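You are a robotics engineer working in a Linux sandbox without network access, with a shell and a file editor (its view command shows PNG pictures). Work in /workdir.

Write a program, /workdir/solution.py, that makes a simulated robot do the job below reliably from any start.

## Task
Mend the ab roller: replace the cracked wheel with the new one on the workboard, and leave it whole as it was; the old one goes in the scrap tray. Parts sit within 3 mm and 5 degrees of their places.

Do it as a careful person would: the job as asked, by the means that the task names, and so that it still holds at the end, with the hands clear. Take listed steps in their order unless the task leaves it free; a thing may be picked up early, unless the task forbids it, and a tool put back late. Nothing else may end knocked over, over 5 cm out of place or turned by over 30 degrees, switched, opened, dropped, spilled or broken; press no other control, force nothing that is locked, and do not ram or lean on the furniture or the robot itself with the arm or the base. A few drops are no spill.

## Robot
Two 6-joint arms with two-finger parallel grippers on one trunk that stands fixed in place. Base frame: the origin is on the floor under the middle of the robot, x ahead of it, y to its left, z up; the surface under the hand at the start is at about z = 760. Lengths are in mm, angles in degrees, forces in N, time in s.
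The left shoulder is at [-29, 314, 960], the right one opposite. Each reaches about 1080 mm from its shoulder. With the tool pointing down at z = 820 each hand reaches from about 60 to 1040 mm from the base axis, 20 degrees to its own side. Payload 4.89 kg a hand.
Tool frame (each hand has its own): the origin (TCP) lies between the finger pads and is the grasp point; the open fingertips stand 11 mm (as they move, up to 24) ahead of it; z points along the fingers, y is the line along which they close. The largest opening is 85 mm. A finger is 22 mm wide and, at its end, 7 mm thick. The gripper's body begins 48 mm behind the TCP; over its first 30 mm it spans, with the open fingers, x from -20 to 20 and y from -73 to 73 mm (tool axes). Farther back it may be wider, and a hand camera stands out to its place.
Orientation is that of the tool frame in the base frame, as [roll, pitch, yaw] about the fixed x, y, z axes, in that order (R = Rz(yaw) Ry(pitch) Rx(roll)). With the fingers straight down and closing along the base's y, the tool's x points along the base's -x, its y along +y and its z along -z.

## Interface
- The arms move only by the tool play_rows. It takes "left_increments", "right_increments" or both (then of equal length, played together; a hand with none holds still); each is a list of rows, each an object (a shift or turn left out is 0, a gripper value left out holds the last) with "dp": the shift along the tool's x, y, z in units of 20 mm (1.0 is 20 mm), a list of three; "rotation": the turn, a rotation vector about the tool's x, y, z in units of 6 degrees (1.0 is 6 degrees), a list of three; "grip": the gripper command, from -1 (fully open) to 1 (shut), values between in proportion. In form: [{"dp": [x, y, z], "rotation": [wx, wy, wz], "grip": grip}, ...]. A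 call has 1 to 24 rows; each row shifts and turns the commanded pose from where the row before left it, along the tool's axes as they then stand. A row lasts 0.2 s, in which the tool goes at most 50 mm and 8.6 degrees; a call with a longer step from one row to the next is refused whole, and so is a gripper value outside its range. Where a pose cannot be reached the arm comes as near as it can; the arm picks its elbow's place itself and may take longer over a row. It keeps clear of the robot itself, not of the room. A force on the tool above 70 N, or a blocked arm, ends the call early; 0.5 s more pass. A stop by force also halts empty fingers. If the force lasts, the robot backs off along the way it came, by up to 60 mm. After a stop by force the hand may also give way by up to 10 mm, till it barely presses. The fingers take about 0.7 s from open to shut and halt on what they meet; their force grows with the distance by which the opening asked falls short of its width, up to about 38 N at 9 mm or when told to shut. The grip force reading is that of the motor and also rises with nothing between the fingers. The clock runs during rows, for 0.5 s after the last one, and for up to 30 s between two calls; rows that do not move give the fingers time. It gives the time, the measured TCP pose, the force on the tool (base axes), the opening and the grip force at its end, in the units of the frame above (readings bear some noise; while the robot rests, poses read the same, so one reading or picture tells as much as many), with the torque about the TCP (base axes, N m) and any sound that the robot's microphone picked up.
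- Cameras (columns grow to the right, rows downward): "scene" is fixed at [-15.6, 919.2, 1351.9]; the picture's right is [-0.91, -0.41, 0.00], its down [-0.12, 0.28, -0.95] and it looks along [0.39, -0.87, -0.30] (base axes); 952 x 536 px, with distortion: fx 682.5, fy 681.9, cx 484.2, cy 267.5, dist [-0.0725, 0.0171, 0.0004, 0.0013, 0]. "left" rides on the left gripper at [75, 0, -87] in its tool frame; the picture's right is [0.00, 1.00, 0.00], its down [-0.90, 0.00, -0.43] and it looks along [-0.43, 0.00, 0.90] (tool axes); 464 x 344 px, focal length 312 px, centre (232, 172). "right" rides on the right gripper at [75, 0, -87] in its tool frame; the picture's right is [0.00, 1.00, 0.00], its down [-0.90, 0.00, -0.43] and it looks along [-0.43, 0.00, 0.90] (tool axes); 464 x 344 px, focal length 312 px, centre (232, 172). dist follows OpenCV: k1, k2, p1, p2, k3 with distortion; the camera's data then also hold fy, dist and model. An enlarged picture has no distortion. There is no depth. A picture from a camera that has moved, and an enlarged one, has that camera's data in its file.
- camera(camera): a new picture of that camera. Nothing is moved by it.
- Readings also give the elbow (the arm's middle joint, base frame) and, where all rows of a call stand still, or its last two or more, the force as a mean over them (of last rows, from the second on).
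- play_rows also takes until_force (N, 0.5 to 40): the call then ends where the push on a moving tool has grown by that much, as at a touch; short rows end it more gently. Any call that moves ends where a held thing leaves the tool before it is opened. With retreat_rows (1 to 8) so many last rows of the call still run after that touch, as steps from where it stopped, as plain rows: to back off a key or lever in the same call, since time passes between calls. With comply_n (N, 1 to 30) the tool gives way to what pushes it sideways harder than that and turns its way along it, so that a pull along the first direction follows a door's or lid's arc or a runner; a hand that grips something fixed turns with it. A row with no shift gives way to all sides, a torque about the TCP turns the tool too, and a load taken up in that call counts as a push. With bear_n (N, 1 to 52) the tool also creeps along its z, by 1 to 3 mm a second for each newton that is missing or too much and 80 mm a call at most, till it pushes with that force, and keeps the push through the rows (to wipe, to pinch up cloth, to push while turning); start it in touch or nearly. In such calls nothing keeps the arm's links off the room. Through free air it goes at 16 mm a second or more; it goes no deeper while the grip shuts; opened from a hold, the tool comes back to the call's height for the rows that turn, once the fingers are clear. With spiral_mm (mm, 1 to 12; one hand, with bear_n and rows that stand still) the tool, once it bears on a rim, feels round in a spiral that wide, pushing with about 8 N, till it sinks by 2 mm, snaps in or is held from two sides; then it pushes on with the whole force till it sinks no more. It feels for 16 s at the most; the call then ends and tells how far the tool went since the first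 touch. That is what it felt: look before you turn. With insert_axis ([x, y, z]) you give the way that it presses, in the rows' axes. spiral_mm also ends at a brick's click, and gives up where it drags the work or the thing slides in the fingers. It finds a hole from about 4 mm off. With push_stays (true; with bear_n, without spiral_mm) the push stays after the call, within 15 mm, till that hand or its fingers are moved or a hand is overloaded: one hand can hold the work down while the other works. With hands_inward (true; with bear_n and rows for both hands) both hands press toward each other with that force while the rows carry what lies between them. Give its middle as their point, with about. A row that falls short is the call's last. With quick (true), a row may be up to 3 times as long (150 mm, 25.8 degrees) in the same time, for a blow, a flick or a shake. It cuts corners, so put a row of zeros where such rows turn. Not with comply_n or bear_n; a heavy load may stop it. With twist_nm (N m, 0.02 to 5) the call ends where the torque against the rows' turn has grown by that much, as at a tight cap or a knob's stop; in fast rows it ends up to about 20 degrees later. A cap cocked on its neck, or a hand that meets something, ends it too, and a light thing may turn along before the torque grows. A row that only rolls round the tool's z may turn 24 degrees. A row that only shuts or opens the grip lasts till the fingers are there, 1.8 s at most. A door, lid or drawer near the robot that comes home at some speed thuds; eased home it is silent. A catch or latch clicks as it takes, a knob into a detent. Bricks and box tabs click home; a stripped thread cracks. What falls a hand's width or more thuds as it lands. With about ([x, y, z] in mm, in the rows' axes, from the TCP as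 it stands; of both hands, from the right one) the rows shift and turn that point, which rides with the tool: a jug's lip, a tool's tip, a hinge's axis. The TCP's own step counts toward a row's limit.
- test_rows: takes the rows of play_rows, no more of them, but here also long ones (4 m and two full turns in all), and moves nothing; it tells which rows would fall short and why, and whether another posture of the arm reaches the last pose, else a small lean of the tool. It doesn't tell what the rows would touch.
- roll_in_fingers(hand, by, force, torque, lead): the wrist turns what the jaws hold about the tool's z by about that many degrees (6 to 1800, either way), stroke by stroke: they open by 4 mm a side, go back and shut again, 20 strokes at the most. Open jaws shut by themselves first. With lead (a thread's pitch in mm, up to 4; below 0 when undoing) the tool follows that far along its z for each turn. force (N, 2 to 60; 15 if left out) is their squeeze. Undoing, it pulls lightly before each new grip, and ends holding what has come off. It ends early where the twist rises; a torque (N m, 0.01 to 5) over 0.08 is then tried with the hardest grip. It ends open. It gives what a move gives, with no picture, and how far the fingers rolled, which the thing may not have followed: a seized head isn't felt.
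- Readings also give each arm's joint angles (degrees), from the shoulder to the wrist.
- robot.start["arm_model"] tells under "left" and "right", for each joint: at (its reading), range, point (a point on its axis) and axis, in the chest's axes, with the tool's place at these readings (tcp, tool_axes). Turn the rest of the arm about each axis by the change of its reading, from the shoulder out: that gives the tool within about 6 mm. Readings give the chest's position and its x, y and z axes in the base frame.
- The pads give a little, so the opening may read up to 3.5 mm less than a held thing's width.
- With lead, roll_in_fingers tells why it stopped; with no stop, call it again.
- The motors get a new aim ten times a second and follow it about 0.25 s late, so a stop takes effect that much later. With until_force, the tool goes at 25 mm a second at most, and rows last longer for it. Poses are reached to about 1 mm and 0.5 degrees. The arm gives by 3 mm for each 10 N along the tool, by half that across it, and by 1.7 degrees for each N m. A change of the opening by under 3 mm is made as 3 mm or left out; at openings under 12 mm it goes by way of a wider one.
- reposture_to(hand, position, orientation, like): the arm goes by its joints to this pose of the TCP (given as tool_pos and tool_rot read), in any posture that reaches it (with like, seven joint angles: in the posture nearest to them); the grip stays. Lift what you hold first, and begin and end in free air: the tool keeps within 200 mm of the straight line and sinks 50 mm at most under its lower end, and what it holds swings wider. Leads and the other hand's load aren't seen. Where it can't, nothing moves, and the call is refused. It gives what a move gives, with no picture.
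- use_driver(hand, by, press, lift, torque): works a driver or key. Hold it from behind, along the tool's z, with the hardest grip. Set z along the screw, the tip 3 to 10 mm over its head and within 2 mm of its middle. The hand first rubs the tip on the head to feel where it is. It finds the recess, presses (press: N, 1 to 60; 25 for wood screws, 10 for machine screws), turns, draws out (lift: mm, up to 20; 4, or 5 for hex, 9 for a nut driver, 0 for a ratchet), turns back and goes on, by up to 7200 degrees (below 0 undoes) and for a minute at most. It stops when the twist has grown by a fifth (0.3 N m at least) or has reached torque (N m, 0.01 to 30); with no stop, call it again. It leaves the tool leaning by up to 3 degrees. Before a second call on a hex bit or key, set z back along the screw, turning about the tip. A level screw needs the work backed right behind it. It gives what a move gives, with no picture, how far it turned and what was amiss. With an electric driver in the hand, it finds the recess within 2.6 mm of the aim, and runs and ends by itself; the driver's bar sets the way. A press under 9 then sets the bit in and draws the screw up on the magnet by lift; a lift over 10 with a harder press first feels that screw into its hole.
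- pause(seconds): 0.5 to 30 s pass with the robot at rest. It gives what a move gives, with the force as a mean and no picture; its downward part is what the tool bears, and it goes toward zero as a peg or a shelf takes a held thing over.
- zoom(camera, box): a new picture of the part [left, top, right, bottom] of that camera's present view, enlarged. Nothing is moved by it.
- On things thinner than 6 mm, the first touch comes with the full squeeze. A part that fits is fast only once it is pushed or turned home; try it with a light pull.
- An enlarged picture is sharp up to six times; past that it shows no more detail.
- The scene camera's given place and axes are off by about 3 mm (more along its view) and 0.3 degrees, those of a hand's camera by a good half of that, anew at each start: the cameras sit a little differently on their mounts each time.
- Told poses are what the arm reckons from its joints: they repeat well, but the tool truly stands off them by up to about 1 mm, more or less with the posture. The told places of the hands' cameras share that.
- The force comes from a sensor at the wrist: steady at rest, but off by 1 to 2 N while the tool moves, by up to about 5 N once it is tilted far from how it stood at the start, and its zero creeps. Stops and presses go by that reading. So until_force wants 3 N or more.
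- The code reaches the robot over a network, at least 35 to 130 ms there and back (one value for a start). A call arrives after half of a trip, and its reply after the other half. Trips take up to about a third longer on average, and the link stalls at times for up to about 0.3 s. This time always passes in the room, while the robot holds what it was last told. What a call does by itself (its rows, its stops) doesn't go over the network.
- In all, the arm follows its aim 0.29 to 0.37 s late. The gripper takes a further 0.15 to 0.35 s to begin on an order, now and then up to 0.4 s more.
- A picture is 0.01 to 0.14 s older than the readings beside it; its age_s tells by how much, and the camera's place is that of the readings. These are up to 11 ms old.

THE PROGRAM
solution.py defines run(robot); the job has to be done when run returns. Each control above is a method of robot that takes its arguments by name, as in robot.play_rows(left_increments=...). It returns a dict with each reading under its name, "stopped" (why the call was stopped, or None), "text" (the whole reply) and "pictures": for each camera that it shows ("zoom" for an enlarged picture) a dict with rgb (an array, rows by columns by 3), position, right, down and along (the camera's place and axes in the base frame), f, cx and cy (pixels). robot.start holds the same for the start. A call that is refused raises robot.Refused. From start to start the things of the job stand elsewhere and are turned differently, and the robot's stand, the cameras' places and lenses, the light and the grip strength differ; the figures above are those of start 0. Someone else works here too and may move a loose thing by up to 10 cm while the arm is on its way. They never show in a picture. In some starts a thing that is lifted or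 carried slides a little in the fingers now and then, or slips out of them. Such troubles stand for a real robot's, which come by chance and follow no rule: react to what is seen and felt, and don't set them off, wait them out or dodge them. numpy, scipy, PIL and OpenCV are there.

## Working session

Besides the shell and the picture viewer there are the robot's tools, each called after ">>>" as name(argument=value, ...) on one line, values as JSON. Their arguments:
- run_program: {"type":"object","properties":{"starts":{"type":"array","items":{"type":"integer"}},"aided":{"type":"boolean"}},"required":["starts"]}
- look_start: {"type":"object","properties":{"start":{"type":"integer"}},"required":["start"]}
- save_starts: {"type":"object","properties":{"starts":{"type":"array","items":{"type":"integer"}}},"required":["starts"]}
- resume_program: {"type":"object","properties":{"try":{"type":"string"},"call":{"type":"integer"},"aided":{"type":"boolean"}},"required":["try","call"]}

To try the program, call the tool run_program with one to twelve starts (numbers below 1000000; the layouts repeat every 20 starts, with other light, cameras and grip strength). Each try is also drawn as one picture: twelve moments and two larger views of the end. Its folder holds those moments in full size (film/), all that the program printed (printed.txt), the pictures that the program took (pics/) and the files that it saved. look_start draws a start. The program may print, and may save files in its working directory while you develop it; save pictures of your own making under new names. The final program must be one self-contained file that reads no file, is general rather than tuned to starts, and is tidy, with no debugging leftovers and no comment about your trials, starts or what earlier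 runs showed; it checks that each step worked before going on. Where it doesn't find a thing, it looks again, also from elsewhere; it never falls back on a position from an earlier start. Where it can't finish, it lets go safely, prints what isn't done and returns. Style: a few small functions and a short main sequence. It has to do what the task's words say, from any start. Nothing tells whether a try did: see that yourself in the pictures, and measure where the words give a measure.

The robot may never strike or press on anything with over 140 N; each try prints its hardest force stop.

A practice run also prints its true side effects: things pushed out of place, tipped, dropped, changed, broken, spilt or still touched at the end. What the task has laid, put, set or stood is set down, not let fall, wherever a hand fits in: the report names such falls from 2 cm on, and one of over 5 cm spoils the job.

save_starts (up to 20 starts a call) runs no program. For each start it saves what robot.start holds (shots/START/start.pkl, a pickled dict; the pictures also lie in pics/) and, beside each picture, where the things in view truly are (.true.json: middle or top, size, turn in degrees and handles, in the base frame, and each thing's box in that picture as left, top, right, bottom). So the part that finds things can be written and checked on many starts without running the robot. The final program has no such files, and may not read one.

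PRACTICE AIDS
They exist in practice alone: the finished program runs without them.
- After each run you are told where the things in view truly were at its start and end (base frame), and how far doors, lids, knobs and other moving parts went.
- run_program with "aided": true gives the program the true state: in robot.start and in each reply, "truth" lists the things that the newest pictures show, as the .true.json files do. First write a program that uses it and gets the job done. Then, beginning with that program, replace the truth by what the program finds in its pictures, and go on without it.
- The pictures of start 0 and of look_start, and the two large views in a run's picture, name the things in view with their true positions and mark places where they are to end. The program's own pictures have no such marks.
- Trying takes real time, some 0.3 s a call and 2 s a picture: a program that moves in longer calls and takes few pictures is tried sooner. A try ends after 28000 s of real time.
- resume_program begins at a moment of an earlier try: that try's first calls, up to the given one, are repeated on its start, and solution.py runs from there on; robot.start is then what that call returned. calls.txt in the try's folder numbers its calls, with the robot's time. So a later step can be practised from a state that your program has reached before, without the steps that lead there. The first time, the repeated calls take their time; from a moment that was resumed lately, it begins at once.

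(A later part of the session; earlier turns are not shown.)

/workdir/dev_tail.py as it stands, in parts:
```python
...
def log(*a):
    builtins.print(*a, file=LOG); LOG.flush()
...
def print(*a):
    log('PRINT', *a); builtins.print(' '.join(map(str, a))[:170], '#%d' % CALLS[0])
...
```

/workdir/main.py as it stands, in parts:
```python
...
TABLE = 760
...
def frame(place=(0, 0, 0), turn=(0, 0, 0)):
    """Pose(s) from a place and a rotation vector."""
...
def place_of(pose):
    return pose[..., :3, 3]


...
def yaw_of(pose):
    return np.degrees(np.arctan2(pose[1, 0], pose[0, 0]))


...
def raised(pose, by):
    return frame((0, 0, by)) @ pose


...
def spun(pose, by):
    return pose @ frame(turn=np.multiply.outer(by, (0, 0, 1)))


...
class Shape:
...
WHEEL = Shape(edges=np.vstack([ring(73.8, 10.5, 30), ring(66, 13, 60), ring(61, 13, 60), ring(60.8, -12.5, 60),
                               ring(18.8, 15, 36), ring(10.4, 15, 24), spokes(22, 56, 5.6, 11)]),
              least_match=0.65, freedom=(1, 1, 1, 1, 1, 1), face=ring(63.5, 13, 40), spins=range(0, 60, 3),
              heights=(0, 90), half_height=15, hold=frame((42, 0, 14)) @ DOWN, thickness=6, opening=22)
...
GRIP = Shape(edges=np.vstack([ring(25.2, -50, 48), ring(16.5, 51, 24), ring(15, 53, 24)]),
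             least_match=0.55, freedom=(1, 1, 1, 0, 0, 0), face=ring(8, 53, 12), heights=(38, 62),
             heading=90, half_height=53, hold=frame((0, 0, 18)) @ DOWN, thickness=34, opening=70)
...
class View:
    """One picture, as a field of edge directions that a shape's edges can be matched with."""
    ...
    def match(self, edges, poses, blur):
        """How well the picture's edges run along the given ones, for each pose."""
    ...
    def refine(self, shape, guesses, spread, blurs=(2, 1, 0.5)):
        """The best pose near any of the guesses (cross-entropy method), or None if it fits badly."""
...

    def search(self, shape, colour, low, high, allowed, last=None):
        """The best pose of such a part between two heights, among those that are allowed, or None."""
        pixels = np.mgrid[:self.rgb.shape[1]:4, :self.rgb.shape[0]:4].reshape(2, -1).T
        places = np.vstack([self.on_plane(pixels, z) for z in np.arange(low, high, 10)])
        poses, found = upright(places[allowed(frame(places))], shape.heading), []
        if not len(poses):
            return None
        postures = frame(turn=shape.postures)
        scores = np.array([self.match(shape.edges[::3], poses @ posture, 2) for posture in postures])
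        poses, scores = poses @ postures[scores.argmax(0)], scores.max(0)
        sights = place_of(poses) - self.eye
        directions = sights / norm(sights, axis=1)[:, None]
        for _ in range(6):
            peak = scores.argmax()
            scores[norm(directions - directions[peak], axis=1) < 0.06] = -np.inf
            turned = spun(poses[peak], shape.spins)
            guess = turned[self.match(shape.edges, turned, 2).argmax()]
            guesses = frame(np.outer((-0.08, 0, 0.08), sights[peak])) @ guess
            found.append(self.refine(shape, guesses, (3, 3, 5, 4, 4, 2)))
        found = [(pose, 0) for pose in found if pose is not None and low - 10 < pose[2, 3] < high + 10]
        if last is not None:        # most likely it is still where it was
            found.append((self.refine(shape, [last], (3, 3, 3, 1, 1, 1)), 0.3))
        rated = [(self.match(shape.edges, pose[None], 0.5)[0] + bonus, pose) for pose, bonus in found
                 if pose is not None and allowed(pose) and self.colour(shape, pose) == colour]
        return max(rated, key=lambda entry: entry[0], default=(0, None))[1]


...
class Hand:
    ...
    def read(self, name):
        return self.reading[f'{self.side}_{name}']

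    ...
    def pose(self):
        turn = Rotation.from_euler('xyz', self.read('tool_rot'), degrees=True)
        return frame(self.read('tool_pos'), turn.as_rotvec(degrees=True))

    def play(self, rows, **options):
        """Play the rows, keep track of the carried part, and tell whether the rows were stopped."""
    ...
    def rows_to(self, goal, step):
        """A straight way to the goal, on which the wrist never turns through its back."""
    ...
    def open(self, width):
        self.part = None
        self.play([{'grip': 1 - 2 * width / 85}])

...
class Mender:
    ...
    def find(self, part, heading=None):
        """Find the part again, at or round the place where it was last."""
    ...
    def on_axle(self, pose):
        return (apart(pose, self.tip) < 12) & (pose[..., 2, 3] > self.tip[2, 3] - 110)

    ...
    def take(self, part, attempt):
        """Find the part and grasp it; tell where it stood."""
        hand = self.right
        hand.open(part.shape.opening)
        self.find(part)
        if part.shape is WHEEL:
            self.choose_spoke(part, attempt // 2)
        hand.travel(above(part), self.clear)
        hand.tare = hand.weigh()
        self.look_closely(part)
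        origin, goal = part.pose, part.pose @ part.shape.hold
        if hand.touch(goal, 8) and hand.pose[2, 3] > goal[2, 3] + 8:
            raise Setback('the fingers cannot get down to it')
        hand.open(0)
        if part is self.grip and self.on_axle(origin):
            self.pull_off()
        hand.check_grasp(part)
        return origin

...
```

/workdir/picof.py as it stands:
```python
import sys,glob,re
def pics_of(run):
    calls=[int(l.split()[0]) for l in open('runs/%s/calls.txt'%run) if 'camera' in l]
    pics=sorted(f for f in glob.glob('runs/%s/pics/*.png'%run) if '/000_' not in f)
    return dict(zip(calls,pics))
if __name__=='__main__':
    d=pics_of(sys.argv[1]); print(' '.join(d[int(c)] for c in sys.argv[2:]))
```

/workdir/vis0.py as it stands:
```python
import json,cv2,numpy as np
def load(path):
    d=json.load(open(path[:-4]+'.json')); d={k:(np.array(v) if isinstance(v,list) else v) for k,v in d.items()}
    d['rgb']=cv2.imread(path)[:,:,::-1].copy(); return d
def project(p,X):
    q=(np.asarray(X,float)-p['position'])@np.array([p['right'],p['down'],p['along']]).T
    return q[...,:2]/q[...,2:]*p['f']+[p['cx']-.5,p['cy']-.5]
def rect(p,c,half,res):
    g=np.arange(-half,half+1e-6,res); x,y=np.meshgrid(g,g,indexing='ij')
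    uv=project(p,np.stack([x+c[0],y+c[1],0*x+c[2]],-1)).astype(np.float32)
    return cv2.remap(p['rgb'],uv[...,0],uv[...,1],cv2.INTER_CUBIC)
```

View /workdir/pics/m.png

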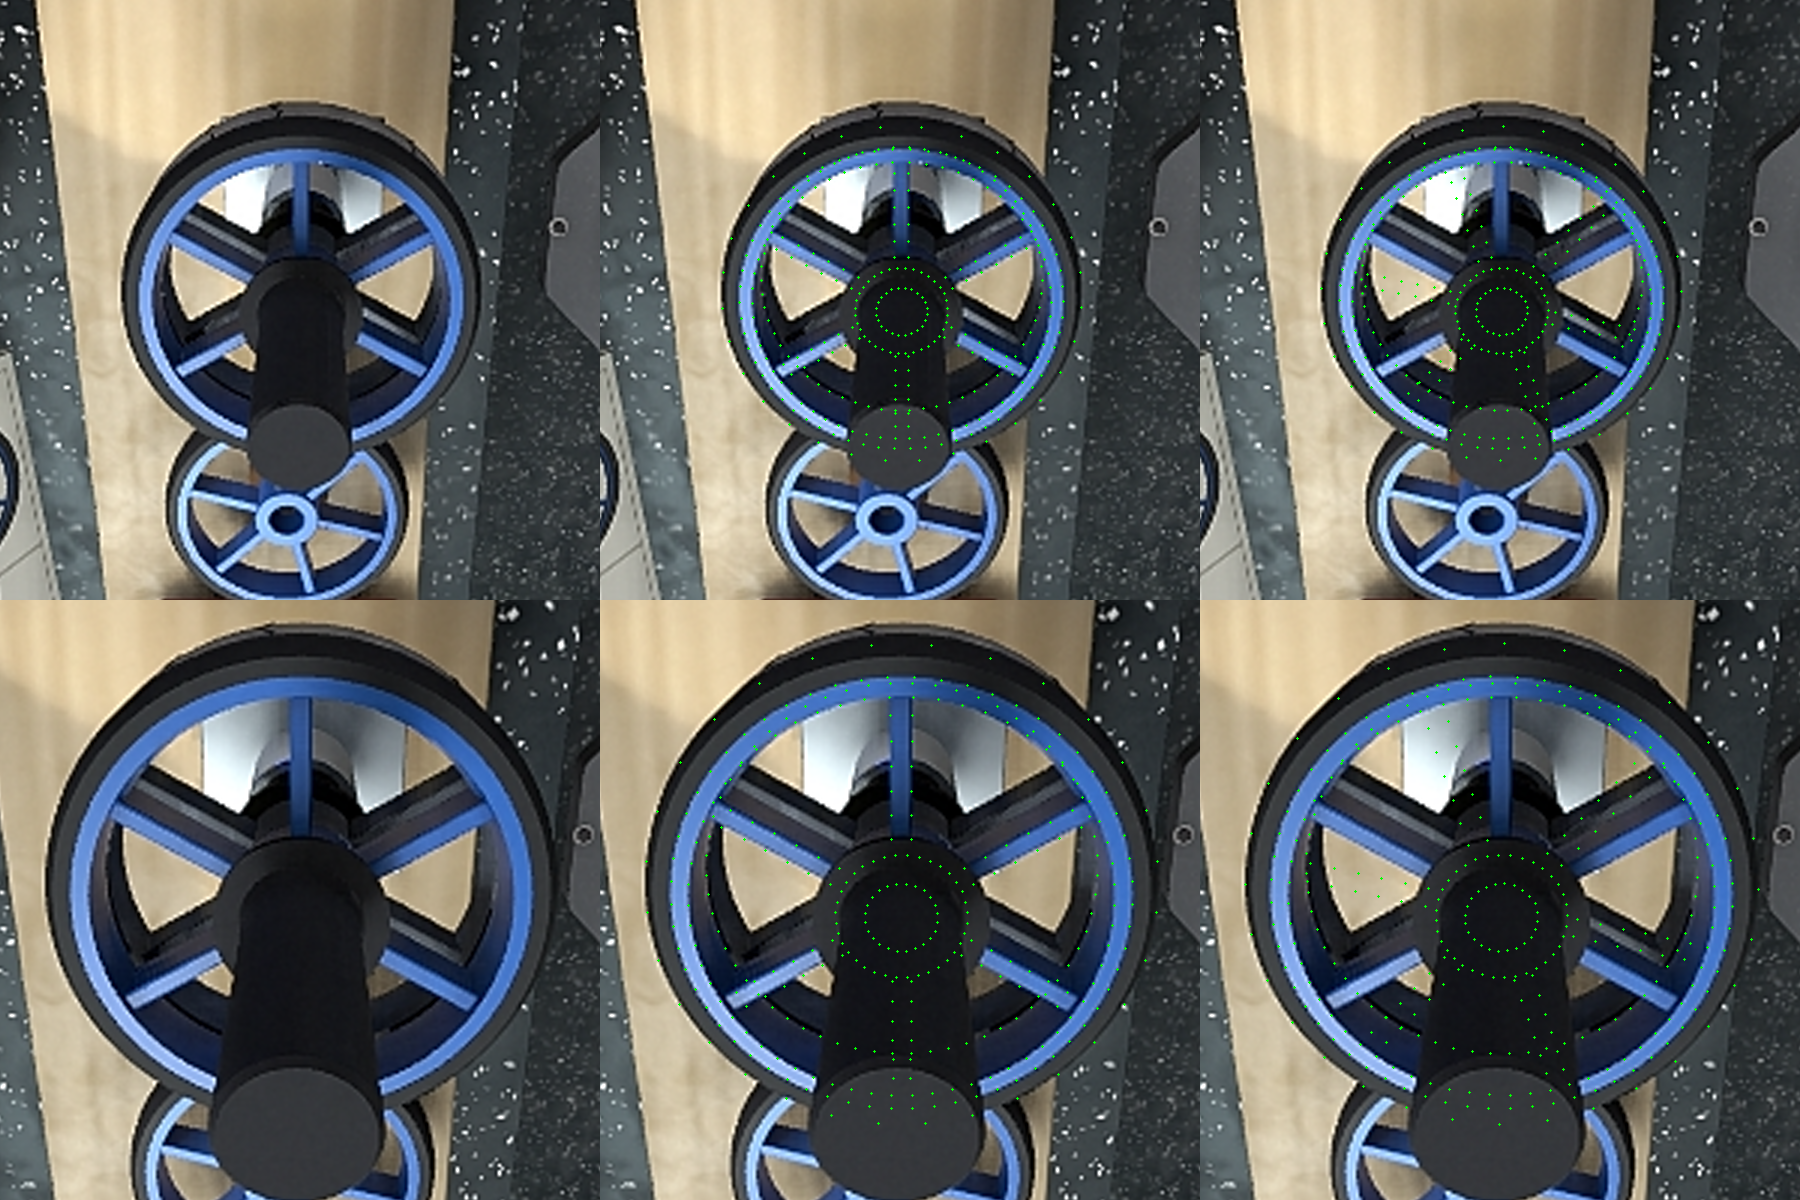

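```bash
cd /workdir; cp main.py main_v3.py; python3 - <<'E'
s=open('main.py').read()
def rep(a,b):
    global s
    assert s.count(a)==1,(s.count(a),a)
    s=s.replace(a,b)
rep("spins=range(0, 60, 3)","spins=range(-30, 30)")
rep("""    def search(self, shape,""","""    def best_spin(self, shape, pose, blur):
        turned = spun(pose, shape.spins)
        return turned[self.match(shape.edges, turned, blur).argmax()]

    def search(self, shape,""")
rep("""            turned = spun(poses[peak], shape.spins)
            guess = turned[self.match(shape.edges, turned, 2).argmax()]
            guesses = frame(np.outer((-0.08, 0, 0.08), sights[peak])) @ guess
""","""            guesses = frame(np.outer((-0.08, 0, 0.08), sights[peak])) @ self.best_spin(shape, poses[peak], 2)
""")
rep("""        return max(rated, key=lambda entry: entry[0], default=(0, None))[1]
""","""        if not rated:
            return None
        _, best = max(rated, key=lambda entry: entry[0])
        return self.refine(shape, [self.best_spin(shape, best, 1)], (1, 1, 2, 1, 1, 1), (1, 0.5))
""")
rep("""        hand.open(part.shape.opening)
        self.find(part)
""","""        hand.open(part.shape.opening)
        if attempt and part is self.grip and self.on_axle(part.pose):
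            self.find(self.good, GRIP.heading)      # the spoke that the left hand presses may have turned
        self.find(part)
""")
open('main.py','w').write(s)
E
cat > t11.py <<'E'
import re,glob,os,sys,time
import main, main_v3
from main import *
from picof import pics_of
from vis0 import load
half=int(sys.argv[1]); n=0
for i,d in enumerate(sorted(glob.glob('runs/*'))):
    run=os.path.basename(d)
    if i%2!=half or not os.path.exists(d+'/log.txt'): continue
    try: pics=pics_of(run)
    except Exception as e: continue
    out=[]
    for l in open(d+'/log.txt'):
        m=re.match(r'\s+#(\d+) picture',l)
        if m: last=int(m.group(1))
        if l.startswith('take'): break
        m=re.search(r'search blue \[([^\]]*)\] y(\S+) .*err \[([^\]]*)\] truth y(\S+)',l)
        if m and last in pics:
            p=np.array(m.group(1).split(),float)-np.array(m.group(3).split(),float); y=float(m.group(4))
            lo,hi=(870,1000) if p[2]>900 else (775,845)
            v=View(load(pics[last])); q=v.search(WHEEL,'blue',lo,hi,is_level)
            out.append('None' if q is None else '%s y%.1f (was %.1f) s%.2f'%((place_of(q)-p).round(0).astype(int),(yaw_of(q)-y+30)%60-30,(float(m.group(2))-y+30)%60-30,v.match(WHEEL.edges,q[None],.5)[0]))
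    print(run,*out,sep=' | ',flush=True)
E
export OMP_NUM_THREADS=1 OPENBLAS_NUM_THREADS=1; (timeout 560 python3 t11.py 0 > o0.txt &  timeout 560 python3 t11.py 1 > o1.txt; wait); sort o0.txt o1.txt | cut -c1-150
```

```text
009_start11
009_start12
009_start13
009_start14
009_start5
009_start6
009_start7
009_start8
010_start15
011_start16
011_start17
011_start18
011_start19
012_start20
012_start21
012_start22
012_start23
012_start24
012_start25
012_start26
012_start27
012_start28
012_start29
012_start30
012_start31
016_start32
016_start33
016_start34
017_start35
017_start36
017_start37
017_start38
017_start39
017_start40
018_start41 | [ 0 -2  4] y0.0 (was 0.0) s0.86 | [ 1 -1  3] y0.1 (was 0.1) s1.09 | [ 1 -1  2] y0.2 (was 0.1) s0.91
018_start42 | [-2  0  0] y0.3 (was 0.2) s0.93 | [-3  2 -3] y-0.2 (was -0.6) s0.82 | [-1  0  0] y0.2 (was 0.2) s1.11
018_start43 | [1 1 3] y0.1 (was 0.1) s0.83 | [0 3 0] y0.5 (was 0.5) s0.89 | [1 1 3] y0.2 (was 0.2) s1.01
018_start44 | [1 2 2] y0.1 (was 0.1) s0.96 | [1 1 3] y-0.0 (was 0.0) s1.22 | [1 1 2] y0.1 (was 0.0) s1.01
018_start45 | [ 0 -2  0] y0.5 (was 0.5) s0.97 | [-1 -3  0] y0.4 (was 0.4) s1.24 | [ 0 -2  1] y0.3 (was 0.2) s1.05
018_start46 | [ 0  0 -1] y-0.3 (was -0.3) s0.92 | [ 1 -1  0] y0.0 (was 0.0) s1.12 | [ 0  0 -1] y0.1 (was 0.1) s1.06
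019_start47 | [ 3  1 -1] y0.0 (was 0.0) s0.87 | [ 2  2 -2] y0.0 (was 0.0) s1.15 | [ 2  2 -1] y0.1 (was 0.1) s0.92
019_start48 | [ 0  0 -1] y0.4 (was -0.5) s0.93 | [ 0 -1  0] y0.2 (was 0.2) s1.14 | [0 0 0] y0.1 (was 0.1) s0.92
019_start49 | [-1  0  3] y0.1 (was 0.1) s0.71 | [-2  5 -1] y-0.3 (was -0.2) s0.67 | [-1  0  3] y0.1 (was 0.1) s0.90
019_start50 | [ 2 -2  1] y-0.1 (was -0.1) s0.85 | [ 2 -1  1] y0.1 (was 0.0) s0.97 | [ 1 -2  1] y0.4 (was 0.4) s1.00
020_start51 | [-3 -2  2] y0.2 (was 19.3) s1.01 | [-3 -4  4] y0.1 (was 0.0) s1.08 | [-2 -2  2] y0.1 (was 17.4) s1.10
020_start52 | [3 0 3] y0.4 (was 0.1) s0.83 | [ 4 -1  3] y0.1 (was 0.2) s0.72 | [3 0 3] y0.1 (was 0.1) s1.03
020_start53 | [ 2 -3  2] y-0.1 (was -0.1) s0.91 | [ 2 -3  2] y-0.4 (was -0.4) s1.17 | [ 2 -3  1] y0.1 (was 0.1) s0.96
020_start54 | [-1 -3  2] y-0.0 (was 0.0) s0.85 | [-3  4 -6] y-0.9 (was -1.0) s0.83 | [-1 -3  3] y-0.3 (was -0.2) s0.98
```

```bash
cd /workdir; head -12 runs/017_start35/log.txt | cut -c1-150; cat > t12.py <<'E'
import re,glob,os,sys,json
from main import *
from picof import pics_of
from vis0 import load
AX={}
for k in range(20):
    for f in glob.glob('shots/%d/pics/*.true.json'%k):
        d=json.load(open(f)); d=d if isinstance(d,list) else d.get('things',d)
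        for t in d:
            if t['name'] in('roller grip','roller axle'): AX[k]=np.array(t['centre'][:2]+[0.])
half=int(sys.argv[1]); seen=set()
for d in sorted(glob.glob('runs/*')):
    run=os.path.basename(d); k=int(run.split('start')[1])
    if k%2!=half or k>40 or k in seen or not os.path.exists(d+'/log.txt'): continue
    seen.add(k); pics=pics_of(run); out=[]
    for l in open(d+'/log.txt'):
        if l.startswith('take'): break
        m=re.match(r'\s+#(\d+) picture',l)
        if m: last=int(m.group(1))
        if 'search blue [' in l:
            z=float(re.search(r'\[([^\]]*)\]',l).group(1).split()[2])
            p,y=(AX[k%20]+(0,0,929),-90) if z>900 else (AX[k%20]+(10,185,814),-76)
            lo,hi=(870,1000) if z>900 else (775,845)
            v=View(load(pics[last])); q=v.search(WHEEL,'blue',lo,hi,is_level)
            out.append('None' if q is None else '%s y%.1f s%.2f'%((place_of(q)-p).round(0).astype(int),(yaw_of(q)-y+30)%60-30,v.match(WHEEL.edges,q[None],.5)[0]))
    print(run,*out,sep=' | ',flush=True)
E
export OMP_NUM_THREADS=1 OPENBLAS_NUM_THREADS=1; (timeout 560 python3 t12.py 0 > o0.txt &  timeout 560 python3 t12.py 1 > o1.txt; wait); sort o0.txt o1.txt | cut -c1-150
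```

```text
  #1 l n1   -> t2 [466.8, 85.5, 1209.5] [180.0, 0.0, 180.0] F[0.2, 0.9, -0.6] w85.1 
  #2 l n9   -> t4 [379.9, 419.9, 1210.4] [-179.8, 0.1, -180.0] F[-0.2, 0.8, 0.4] w85.1 
  #3 r n12   -> t7 [560.0, -330.1, 1210.5] [179.8, 0.1, -90.0] F[-0.5, 0.8, 0.0] w85.1 
  #4 picture
    search good wheel [ 615.2 -205.8  929.3] y-89.7 t0.2 s0.82 err [ 0.2 -0.8  0.3] truth y-90.0 t0 4.0s
  #5 picture
    search new wheel [625.1 -18.7 812.3] y-76.0 t0.6 s0.70 err [ 0.1  1.3 -1.7] truth y-76.0 t0 2.3s
  #6 picture
    search scrap tray [628.3 159.9 787.8] y-90.1 t0.0 s1.72 err [ -4.7 -12.1   9.8] truth y-90.0 tNone 5.8s
  #7 r n4   -> t16 [616.0, -230.7, 1103.2] [-179.9, -0.2, -90.1] F[0.2, -0.3, 0.6] w85.1 
  #8 picture
    search good wheel [ 615.5 -206.   929.3] y-89.8 t0.0 s0.98 err [ 0.5 -1.   0.3] truth y-90.0 t0 5.0s
009_start11
009_start12
009_start13
009_start14
009_start5
009_start6
009_start7
009_start8
010_start15
011_start16
011_start17
011_start18
011_start19
012_start20
012_start21
012_start22
012_start23
012_start24
012_start25
012_start26
012_start27
012_start28
012_start29
012_start30
012_start31
016_start32
016_start33
016_start34
017_start35
017_start36
017_start37
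017_start38
017_start39
017_start40
```

```bash
cd /workdir; sed -i "s/if 'search blue \[' in l:/if re.search(r'search (good|new) wheel \\\\[', l):/" t12.py; grep -n "re.search(r'search" t12.py; export OMP_NUM_THREADS=1 OPENBLAS_NUM_THREADS=1; (timeout 560 python3 t12.py 0 > o0.txt &  timeout 560 python3 t12.py 1 > o1.txt; wait); sort o0.txt o1.txt | cut -c5-150
```

```text
20:        if re.search(r'search (good|new) wheel \[', l):
start11
start12
start13
start14
start5
start6
start7
start8
start15 | [ 1  2 -1] y0.0 s0.83 | [ 0  1 -2] y-0.4 s0.67 | [0 2 0] y0.2 s0.99
start16 | [-1  1  3] y-0.2 s0.90 | [0 1 4] y-0.1 s0.99 | [-1  1  3] y0.0 s0.98
start17 | [-1 -2 -1] y-0.2 s0.79 | [-1  2 -6] y0.5 s0.77 | [-1 -2  0] y-0.0 s1.05
start18 | [-1 -1  2] y-0.2 s0.77 | [-1  2 -1] y0.3 s0.79 | [-1 -1  3] y0.1 s1.07
start19 | [ 1 -2  0] y-0.0 s1.03 | [ 1 -2  0] y-0.4 s1.08 | [ 1 -1  0] y0.1 s1.11
start20 | [0 2 0] y0.1 s0.87 | [0 2 3] y0.3 s1.25 | [0 1 1] y0.2 s1.00
start21 | [0 0 1] y0.1 s0.93 | [0 1 0] y-0.2 s1.17 | [0 0 0] y0.2 s0.97
start22 | [1 0 0] y0.3 s0.82 | [ 1  3 -4] y-0.6 s0.79 | [ 0 -1  1] y0.2 s0.94
start23 | [ 1  1 -2] y0.2 s0.82 | [ 2  1 -3] y0.6 s0.89 | [ 1  1 -2] y0.1 s0.97
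start24 | [ 0  0 -1] y-0.1 s0.95 | [ 0  0 -1] y0.0 s1.19 | [ 0 -1 -1] y-0.2 s1.00
start25 | [ 1  0 -1] y0.3 s0.90 | [0 0 0] y-0.1 s1.11 | [1 0 1] y0.0 s0.96
start26 | [ 0 -1  5] y-0.0 s0.89 | [ 0 -1  6] y0.1 s1.09 | [ 0 -1  5] y0.1 s1.06
start27 | [1 0 4] y-0.0 s0.94 | [0 1 2] y-0.3 s1.18 | [0 0 3] y0.1 s1.05
start28 | [1 2 1] y0.2 s0.95 | [1 2 2] y0.3 s1.18 | [1 2 2] y0.2 s0.93
start29 | [ 1 -1  1] y-0.3 s0.67 | [ 1 -2  2] y0.1 s1.18 | [ 1 -1  1] y0.0 s0.86
start30 | [0 2 0] y0.2 s0.75 | [-1  2  0] y0.1 s0.90 | [0 1 0] y0.4 s0.88
start31 | [ 2 -1  5] y0.1 s0.99 | [ 3 -1  5] y-0.2 s1.08 | [ 3 -1  5] y-0.1 s1.06
start32 | [-1  0 -4] y2.5 s0.78 | [ 0  3 -3] y0.1 s0.72 | [ 0  1 -3] y-0.0 s1.04
start33 | [ 1 -3  0] y-0.3 s0.83 | [ 2 -3  0] y-0.5 s1.08 | [ 2 -2  0] y-0.1 s0.85
start34 | [ 0 -2  1] y-0.0 s0.71 | [ 0 -3  5] y-0.0 s1.15 | [ 0 -3  2] y0.1 s0.80
start35 | [ 0 -1  0] y0.3 s0.83 | [ 0  1 -2] y-0.2 s0.70 | [ 1 -1  0] y0.2 s0.98
start36 | [ 0 -4  0] y0.0 s1.01 | [ 1 -7  1] y-0.0 s1.08 | [ 0 -4  2] y-0.0 s1.12
start37 | [2 0 3] y-0.3 s0.70 | [ 1  5 -2] y-0.2 s0.69 | [1 0 3] y0.1 s0.92
start38 | [-1  1  1] y0.0 s0.77 | [-3  4 -1] y-0.5 s0.78 | [-1  1  1] y-0.0 s1.06
start39 | [ 1 -1  1] y0.0 s0.98 | [ 0 -1  1] y-0.3 s1.04 | [1 0 1] y-0.1 s1.01
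start40 | [-1  2 -4] y0.3 s0.91 | [-1  1 -3] y0.3 s1.23 | [-1  2 -4] y0.3 s1.00
```

```bash
cd /workdir; sed -n '1,30p;82,150p' main.py; sed -n '/^class Mender/,$p' main.py
```

```text
"""Mend the ab roller: swap its cracked wheel for the new one and scrap the old one.

The right hand does the work and sees with its own camera, by fitting edge models of the
parts to its pictures. The left hand holds the roller down while the top grip is pulled
off. Lengths are in mm, angles in degrees, forces in N; poses are 4x4 in the base frame.
"""
from contextlib import suppress
from dataclasses import dataclass, replace

import cv2
import numpy as np
from numpy.linalg import inv, norm
from scipy.spatial.transform import Rotation

TABLE = 760
OVERVIEW = TABLE + 450      # height from which a hand looks round, clear of everything
LEFT_REST = (380, 420, OVERVIEW)
SURVEY = [(x, y) for x in (560, 760, 360) for y in (-330, -80, 170, -580)]
NEARBY = [(0, 0), (0, -130), (0, 130), (-130, 0), (130, 0), (0, -300), (0, 300)]
HAND_CORNERS = [(0, 0, 0), (0, 60, -60), (0, -60, -60), (0, 0, -130), (75, 0, -87)]
TIP_OVER_WHEEL, GRIP_OVER_WHEEL = 60, 69    # above the middle of the roller's upper wheel
TIP_OVER_BOARD = 215
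TRAY_WIDTH, TRAY_RIM, TRAY_FLOOR = 180, 34, 4
HEAVY = 3.1                 # more than any one part weighs, less than a part and the axle
ATTEMPTS = 7
RANDOM = np.random.default_rng(0)


class Setback(Exception):
    """A step did not work."""
    """The level distance between two poses."""
    return norm((place_of(a) - place_of(b))[..., :2], axis=-1)


DOWN = frame(turn=(0, 180, 0))


# ---- Parts: edges are rows of a point and a direction, about the part's middle ----

def ring(radius, z, count):
    angle = (np.arange(count) + 0.5) * 2 * np.pi / count
    c, s = np.cos(angle), np.sin(angle)
    return np.c_[radius * c, radius * s, np.full(count, z), -s, c, np.zeros(count)]


def spokes(start, end, width, z):
    spoke = [(x, y, z, 1, 0, 0) for x in np.linspace(start, end, 6) for y in (-width / 2, width / 2)]
    turns = frame(turn=[(0, 0, angle) for angle in range(0, 360, 60)])[:, :3, :3]
    return (np.reshape(spoke, (-1, 3)) @ turns).reshape(-1, 6)


def leanings(tilt, count):
    return tilt * ring(1, 0, count)[:, :3]


@dataclass
class Shape:
    edges: np.ndarray
    least_match: float
    freedom: tuple              # the shifts and turns that a fit may vary
    face: np.ndarray = None     # where its colour shows
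    postures: tuple = ((0, 0, 0),)      # the turns in which it is searched for
    spins: tuple = (0,)         # the turns about its axis that are then told apart
    heights: tuple = None       # how high over the board it may be when it is off the axle
    heading: float = -90        # the yaw at which the hand works on it
    half_height: float = 0
    hold: np.ndarray = None     # the pose of the tool that grasps it
    thickness: float = 0        # between the fingers
    opening: float = 85


WHEEL = Shape(edges=np.vstack([ring(73.8, 10.5, 30), ring(66, 13, 60), ring(61, 13, 60), ring(60.8, -12.5, 60),
                               ring(18.8, 15, 36), ring(10.4, 15, 24), spokes(22, 56, 5.6, 11)]),
              least_match=0.65, freedom=(1, 1, 1, 1, 1, 1), face=ring(63.5, 13, 40), spins=range(-30, 30),
              heights=(0, 90), half_height=15, hold=frame((42, 0, 14)) @ DOWN, thickness=6, opening=22)
LEANING_WHEEL = replace(WHEEL, postures=[(0, 0, 0), *leanings(25, 6), *leanings(50, 10)])
GRIP = Shape(edges=np.vstack([ring(25.2, -50, 48), ring(16.5, 51, 24), ring(15, 53, 24)]),
             least_match=0.55, freedom=(1, 1, 1, 0, 0, 0), face=ring(8, 53, 12), heights=(38, 62),
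             heading=90, half_height=53, hold=frame((0, 0, 18)) @ DOWN, thickness=34, opening=70)
HELD_GRIP = replace(GRIP, edges=GRIP.edges[(GRIP.edges[:, 2] < 0) | (GRIP.edges[:, 0] < -7)],
                    freedom=(1, 1, 1, 1, 1, 0))
AXLE_TIP = Shape(edges=np.vstack([ring(8.2, 0.4, 36), ring(10, -2.4, 36)]),
                 least_match=0.9, freedom=(1, 1, 0, 0, 0, 0))


@dataclass(eq=False)
class Part:
    name: str
    shape: Shape = None
    colour: str = None
    parking: tuple = None       # how far ahead of and beside the axle it waits to go back on
    pose: np.ndarray = None     # where it was last seen or held
    seat: np.ndarray = None     # where it belongs on the axle


def above(part):
    """The tool's pose from which it goes straight in to grasp the part."""
    return part.pose @ frame((0, 0, 35 + part.shape.half_height)) @ part.shape.hold

class Mender:
    def __init__(self, robot):
        self.right, self.left = Hand(robot, 'right'), Hand(robot, 'left')
        self.grip, self.good = Part('grip', GRIP, 'grey', (105, 155)), Part('good wheel', WHEEL, 'blue', (0, 290))
        self.cracked, self.new = Part('cracked wheel', WHEEL, 'grey'), Part('new wheel', WHEEL, 'blue')
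        self.tray = Part('scrap tray')
        self.tip = None             # the top of the axle

    @property
    def board(self):
        return self.tip[2, 3] - TIP_OVER_BOARD

    @property
    def clear(self):
        """The height at which the empty hand travels."""
        return self.tip[2, 3] + 115

    def views_round(self, pose, heading):
        return [upright((pose[0, 3] + x, pose[1, 3] + y, self.clear), heading) @ frame((-25, 0, 0)) @ DOWN
                for x, y in NEARBY]

    def search_from(self, viewpoints, part, spot):
        """Look from one viewpoint after another till spot(view) gives the part's pose."""
        for viewpoint in viewpoints:
            with suppress(Setback):     # a view from as near as the arm gets will do
                self.right.travel(viewpoint, viewpoint[2, 3])
            pose = spot(self.right.look())
            if pose is not None:
                part.pose = levelled(pose)
                return
        raise Setback(f'the {part.name} is not to be seen')

    def survey(self):
        """Find the roller, the new wheel and the tray before anything is touched."""
        self.left.travel(frame(LEFT_REST) @ DOWN, OVERVIEW)
        viewpoints = [upright((x, y, OVERVIEW), GRIP.heading) @ DOWN for x, y in SURVEY]
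        for wheel, low, high in ((self.good, TABLE + 110, TABLE + 240), (self.new, TABLE + 15, TABLE + 85)):
            self.search_from(viewpoints, wheel, lambda view: view.search(WHEEL, wheel.colour, low, high, is_level))
            viewpoints.sort(key=lambda viewpoint: apart(viewpoint, self.right.pose))
        self.tip = raised(self.good.pose, TIP_OVER_WHEEL)
        self.find(self.good, GRIP.heading)
        self.choose_spoke(self.good)
        self.tip = raised(self.good.pose, TIP_OVER_WHEEL)
        self.good.seat = self.good.pose
        self.new.seat = self.cracked.pose = raised(self.good.pose, -2 * WHEEL.half_height)
        self.grip.seat = self.grip.pose = upright(place_of(raised(self.good.pose, GRIP_OVER_WHEEL)), GRIP.heading)
        further_along_the_board = frame(2 * place_of(self.new.pose) - place_of(self.tip))
        self.find_tray(further_along_the_board)

    def find_tray(self, near):
        self.search_from(self.views_round(near, WHEEL.heading), self.tray,
                         lambda view: view.red_square(TRAY_WIDTH, self.board + TRAY_RIM))

    def find(self, part, heading=None):
        """Find the part again, at or round the place where it was last."""
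        last, (low, high) = part.pose, np.add(self.board, part.shape.heights)
        shape = LEANING_WHEEL if part.shape is WHEEL else part.shape

        def allowed(poses):
            places = place_of(poses)
            distinct = [norm(places - place_of(wheel.pose), axis=-1) > 20 for wheel in self.other_wheels(part)]
            supported = (places[..., 2] < high) | self.on_axle(poses)
            return np.all([apart(poses, last) < 450, supported, *distinct], axis=0)

        self.search_from(self.views_round(last, heading or shape.heading), part,
                         lambda view: view.search(shape, part.colour, low, low + 200, allowed, last))

    def other_wheels(self, part):
        wheels = (self.good, self.cracked, self.new) if part.shape is WHEEL else ()
        return [wheel for wheel in wheels if wheel is not part and wheel.pose is not None]

    def choose_spoke(self, wheel, rank=0):
        """Turn the wheel's frame to a spoke that is easy for the wrist and keeps the hand from the axle."""
        def effort(pose):
            room = min(apart(pose @ WHEEL.hold @ frame(HAND_CORNERS), self.tip).min(), 130)
            return abs(yaw_of(pose) - WHEEL.heading) / 5 - (0 if self.on_axle(pose) else room)

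        wheel.pose = sorted(spun(wheel.pose, range(0, 360, 60)), key=effort)[rank]

    def look_closely(self, part):
        """Measure the part from just above it, following it if it has shifted a little."""
        for _ in range(3):
            expected = part.pose
            self.right.descend(above(part))
            pose = self.right.look().refine(part.shape, [expected], (3, 3, 3, 1, 1, 1))
            if pose is None:
                break
            part.pose = levelled(pose)
            if apart(pose, expected) < 3:
                return
        raise Setback('it is not where it was')

    def on_axle(self, pose):
        return (apart(pose, self.tip) < 12) & (pose[..., 2, 3] > self.tip[2, 3] - 110)

    def aside(self, part):
        """A place to set the part down, on the roller's side that is away from the tray."""
        (ahead, beside), side = part.parking, np.sign(self.tip[1, 3] - self.tray.pose[1, 3])
        offset = (ahead, side * beside, part.shape.half_height + 5 - TIP_OVER_BOARD)
        return upright(place_of(self.tip) + offset, part.shape.heading)

    def in_tray(self, part):
        for _ in range(2):      # the second look is from straight above the tray
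            self.find_tray(self.tray.pose)
        height = self.board + TRAY_FLOOR + part.shape.half_height + 5
        return upright(place_of(at_height(self.tray.pose, height)), part.shape.heading)

    def on_seat(self, part):
        """The part's seat, centred under the axle's tip as seen from where the hand will thread it."""
        for gap in (8, 30, 55):
            entry = upright(place_of(raised(self.tip, part.shape.half_height + gap)), yaw_of(part.seat))
            self.right.travel(entry @ part.shape.hold, self.clear)
            guesses = self.tip @ frame([(0, 0, 0), (4, 4, 0), (4, -4, 0), (-4, 4, 0), (-4, -4, 0)])
            tip = self.right.look().refine(AXLE_TIP, guesses, (2, 2, 0, 0, 0, 0))
            if tip is not None:
                self.tip = tip
                break
        return upright((*place_of(self.tip)[:2], part.seat[2, 3]), yaw_of(part.seat))

    def take(self, part, attempt):
        """Find the part and grasp it; tell where it stood."""
        hand = self.right
        hand.open(part.shape.opening)
        if attempt and part is self.grip and self.on_axle(part.pose):
            self.find(self.good, GRIP.heading)      # the spoke that the left hand presses may have turned
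        self.find(part)
        if part.shape is WHEEL:
            self.choose_spoke(part, attempt // 2)
        hand.travel(above(part), self.clear)
        hand.tare = hand.weigh()
        self.look_closely(part)
        origin, goal = part.pose, part.pose @ part.shape.hold
        if hand.touch(goal, 8) and hand.pose[2, 3] > goal[2, 3] + 8:
            raise Setback('the fingers cannot get down to it')
        hand.open(0)
        if part is self.grip and self.on_axle(origin):
            self.pull_off()
        hand.check_grasp(part)
        return origin

    def pull_off(self):
        """Pull the grasped grip off the axle while the left fingertips press on a spoke."""
        right, left = self.right, self.left
        spoke = spun(self.good.pose, 60 * round((150 - yaw_of(self.good.pose)) / 60))
        press = spoke @ frame((48, 0, 12), (0, 0, 180)) @ frame(turn=(0, -40, 0)) @ DOWN @ frame((-11, 0, -24))
        standoff = spoke @ frame((60, 0, 80)) @ inv(spoke) @ press
        try:
            left.open(0)
            left.move(standoff)
            left.move(raised(press, 15), 20)
            if not left.touch(raised(press, -12), 8):
                raise Setback('the left hand missed the spoke')
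            right.play(right.rows_to(raised(right.pose, 30), 2.5))
            if right.weigh() - right.tare > 10 or not right.holds(self.grip):
                right.open(GRIP.opening)
                raise Setback('it does not come off')
            self.grip.pose = raised(self.grip.pose, 30)
        finally:
            left.move(standoff)
            left.move(frame(LEFT_REST) @ DOWN)

    def lift(self, part, height):
        """Lift the held part; off the axle in stages, as one that binds would draw the axle from its cup."""
        hand, threaded, distance = self.right, self.on_axle(part.pose), apart(part.pose, self.tip)
        overhang = 160 if any(self.on_axle(wheel.pose) for wheel in self.other_wheels(part)) else 110
        if not threaded and distance < overhang:        # draw it out from under the roller first
            outward = (place_of(part.pose) - place_of(self.tip))[:2] * (overhang / distance - 1)
            hand.move(frame((*outward, 20)) @ hand.pose, 5)
        start, rise = hand.pose, height - part.pose[2, 3]
        for stage in np.linspace(0, rise, 2 + int(abs(rise) / 27) * threaded)[1:]:
            hand.move(raised(start, stage), 15)
            if threaded and hand.overladen():
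                hand.touch(start, 15)
                hand.open(part.shape.opening)
                raise Setback('it binds on the axle')

    def put(self, part, target):
        """Carry the held part over the axle's height to the target, set it down and see that it is there."""
        hand, half = self.right, part.shape.half_height
        threading = self.on_axle(target)
        carry = self.tip[2, 3] + half + 40
        entry = self.tip[2, 3] + half + 8 if threading else target[2, 3] + 40
        self.lift(part, carry)
        hand.check_grasp(part)
        if hand.play(hand.rows_to(at_height(target, carry) @ inv(hand.grasp), 20)):
            raise Setback('something is in the way')
        for _ in range(2):
            hand.check_grasp(part)
            hand.descend(at_height(target, entry) @ inv(hand.grasp))
        self.lower(part, target, threading)
        if threading and part is self.grip:
            self.press_home()
        hand.open(part.shape.opening)
        hand.move(raised(hand.pose, 35 + half), 20)
        if threading:
            part.pose = target
        self.look_closely(part)
        down = is_level(part.pose, 6) and part.pose[2, 3] < target[2, 3] + 3
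        twisted = threading and abs(yaw_of(inv(target) @ part.pose)) > 2.5
        if apart(part.pose, target) > 10 or not down or twisted:
            raise Setback('it does not sit as it should')

    def lower(self, part, target, threading):
        """Lower the part till it rests; if it catches on the axle, feel for the way in."""
        hand = self.right
        for _ in range(3):
            touched = hand.touch(raised(hand.pose, target[2, 3] - 30 - part.pose[2, 3]), 5)
            hand.check_grasp(part)
            if touched and part.pose[2, 3] < target[2, 3] + 4:
                return
            if threading:
                hand.play([{}] * 2, bear_n=8, spiral_mm=4, insert_axis=(-hand.pose[2, :3]).tolist())
        raise Setback('it does not go down')

    def press_home(self):
        """Press the grip on; it is fast when a small lift takes the roller's weight along."""
        hand = self.right
        for _ in range(3):
            hand.play([{}] * 12, bear_n=50)
            pressed = hand.pose
            for _ in range(12):     # the arm has to relax before the tool rises
                if hand.pose[2, 3] < pressed[2, 3] + 2:
                    hand.play(hand.rows_to(raised(hand.pose, 4), 2))
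            fast = hand.overladen()
            hand.touch(raised(pressed, -15), 8)
            if fast:
                return
        hand.open(GRIP.opening)
        raise Setback('it does not snap on')

    def let_go(self, part, origin):
        """After a setback: put back or set down what is still held, open the fingers and rise."""
        hand = self.right
        with suppress(Setback):
            if hand.part:
                self.put(part, origin)
        with suppress(Setback):
            if hand.part:
                hand.touch(at_height(hand.pose, TABLE), 5)
        hand.open(part.shape.opening)
        hand.play(hand.rows_to(at_height(hand.pose, self.clear), 20))

    def transfer(self, part, destination):
        """Take the part to where destination(part) says, starting over after a setback."""
        for attempt in range(ATTEMPTS):
            origin = part.pose
            try:
                target = destination(part)
                origin = self.take(part, attempt)
                self.put(part, target)
                return
            except Setback as trouble:
                print(f'Setback with the {part.name}: {trouble}')
                self.let_go(part, origin)
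        raise Setback(f'gave up on the {part.name}')


def run(robot):
    job = Mender(robot)
    steps = [('take the grip off', job.grip, job.aside),
             ('take the good wheel off', job.good, job.aside),
             ('scrap the cracked wheel', job.cracked, job.in_tray),
             ('fit the new wheel', job.new, job.on_seat),
             ('refit the good wheel', job.good, job.on_seat),
             ('refit the grip', job.grip, job.on_seat)]
    try:
        job.survey()
        while steps:
            job.transfer(*steps[0][1:])
            steps.pop(0)
        job.right.play(job.right.rows_to(at_height(job.right.pose, OVERVIEW), 40))
        print('The ab roller is mended.')
    except Setback as trouble:
        print(f'Stopped: {trouble}. Not done: {", ".join(step[0] for step in steps)}.')
```

```bash
cd /workdir; python3 - <<'E'
s=open('main.py').read()
def rep(a,b):
    global s
    assert s.count(a)==1,(s.count(a),a)
    s=s.replace(a,b)
a=s.index("TABLE = 760"); b=s.index("RANDOM = ")
s=s[:a]+'''TABLE = 760
OVERVIEW = TABLE + 450                      # height from which a hand looks round, clear of everything
LEFT_REST = (380, 420, OVERVIEW)
SURVEY = [(x, y) for x in (560, 760, 360) for y in (-330, -80, 170, -580)]      # viewpoints over the table
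NEARBY = [(0, 0), (0, -130), (0, 130), (-130, 0), (130, 0), (0, -300), (0, 300)]    # and round a place
HAND_CORNERS = [(0, 0, 0), (0, 60, -60), (0, -60, -60), (0, 0, -130), (75, 0, -87)]
TIP_OVER_WHEEL, GRIP_OVER_WHEEL = 60, 69    # above the middle of the roller's upper wheel
TIP_OVER_BOARD = 215
TRAY_WIDTH, TRAY_RIM, TRAY_FLOOR = 180, 34, 4
HEAVY = 3.1                                 # more than any one part weighs, less than a part and the axle
ATTEMPTS = 7
'''+s[b:]
rep("""                if hand.pose[2, 3] < pressed[2, 3] + 2:
                    hand.play(hand.rows_to(raised(hand.pose, 4), 2))
""","""                hand.play(hand.rows_to(raised(hand.pose, 4), 2))
                if hand.pose[2, 3] >= pressed[2, 3] + 2:
                    break
""")
a=s.index("    edges: np.ndarray\n"); b=s.index("WHEEL = Shape(")
s=s[:a]+'''    edges: np.ndarray
    least_match: float
    freedom: tuple                  # the shifts and turns that a fit may vary
    face: np.ndarray = None         # where its colour shows
    postures: tuple = ((0, 0, 0),)  # the turns in which it is searched for
    spins: tuple = (0,)             # the turns about its axis that are then told apart
    heights: tuple = None           # how high over the board it may be when it is off the axle
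    heading: float = -90            # the yaw at which the hand works on it
    half_height: float = 0
    hold: np.ndarray = None         # the pose of the tool that grasps it
    thickness: float = 0            # between the fingers
    opening: float = 85


'''+s[b:]
open('main.py','w').write(s)
E
awk 'length>120' main.py; cp main.py solution.py; python3 -c "import solution"; wc -l solution.py
```

```text
623 solution.py
```

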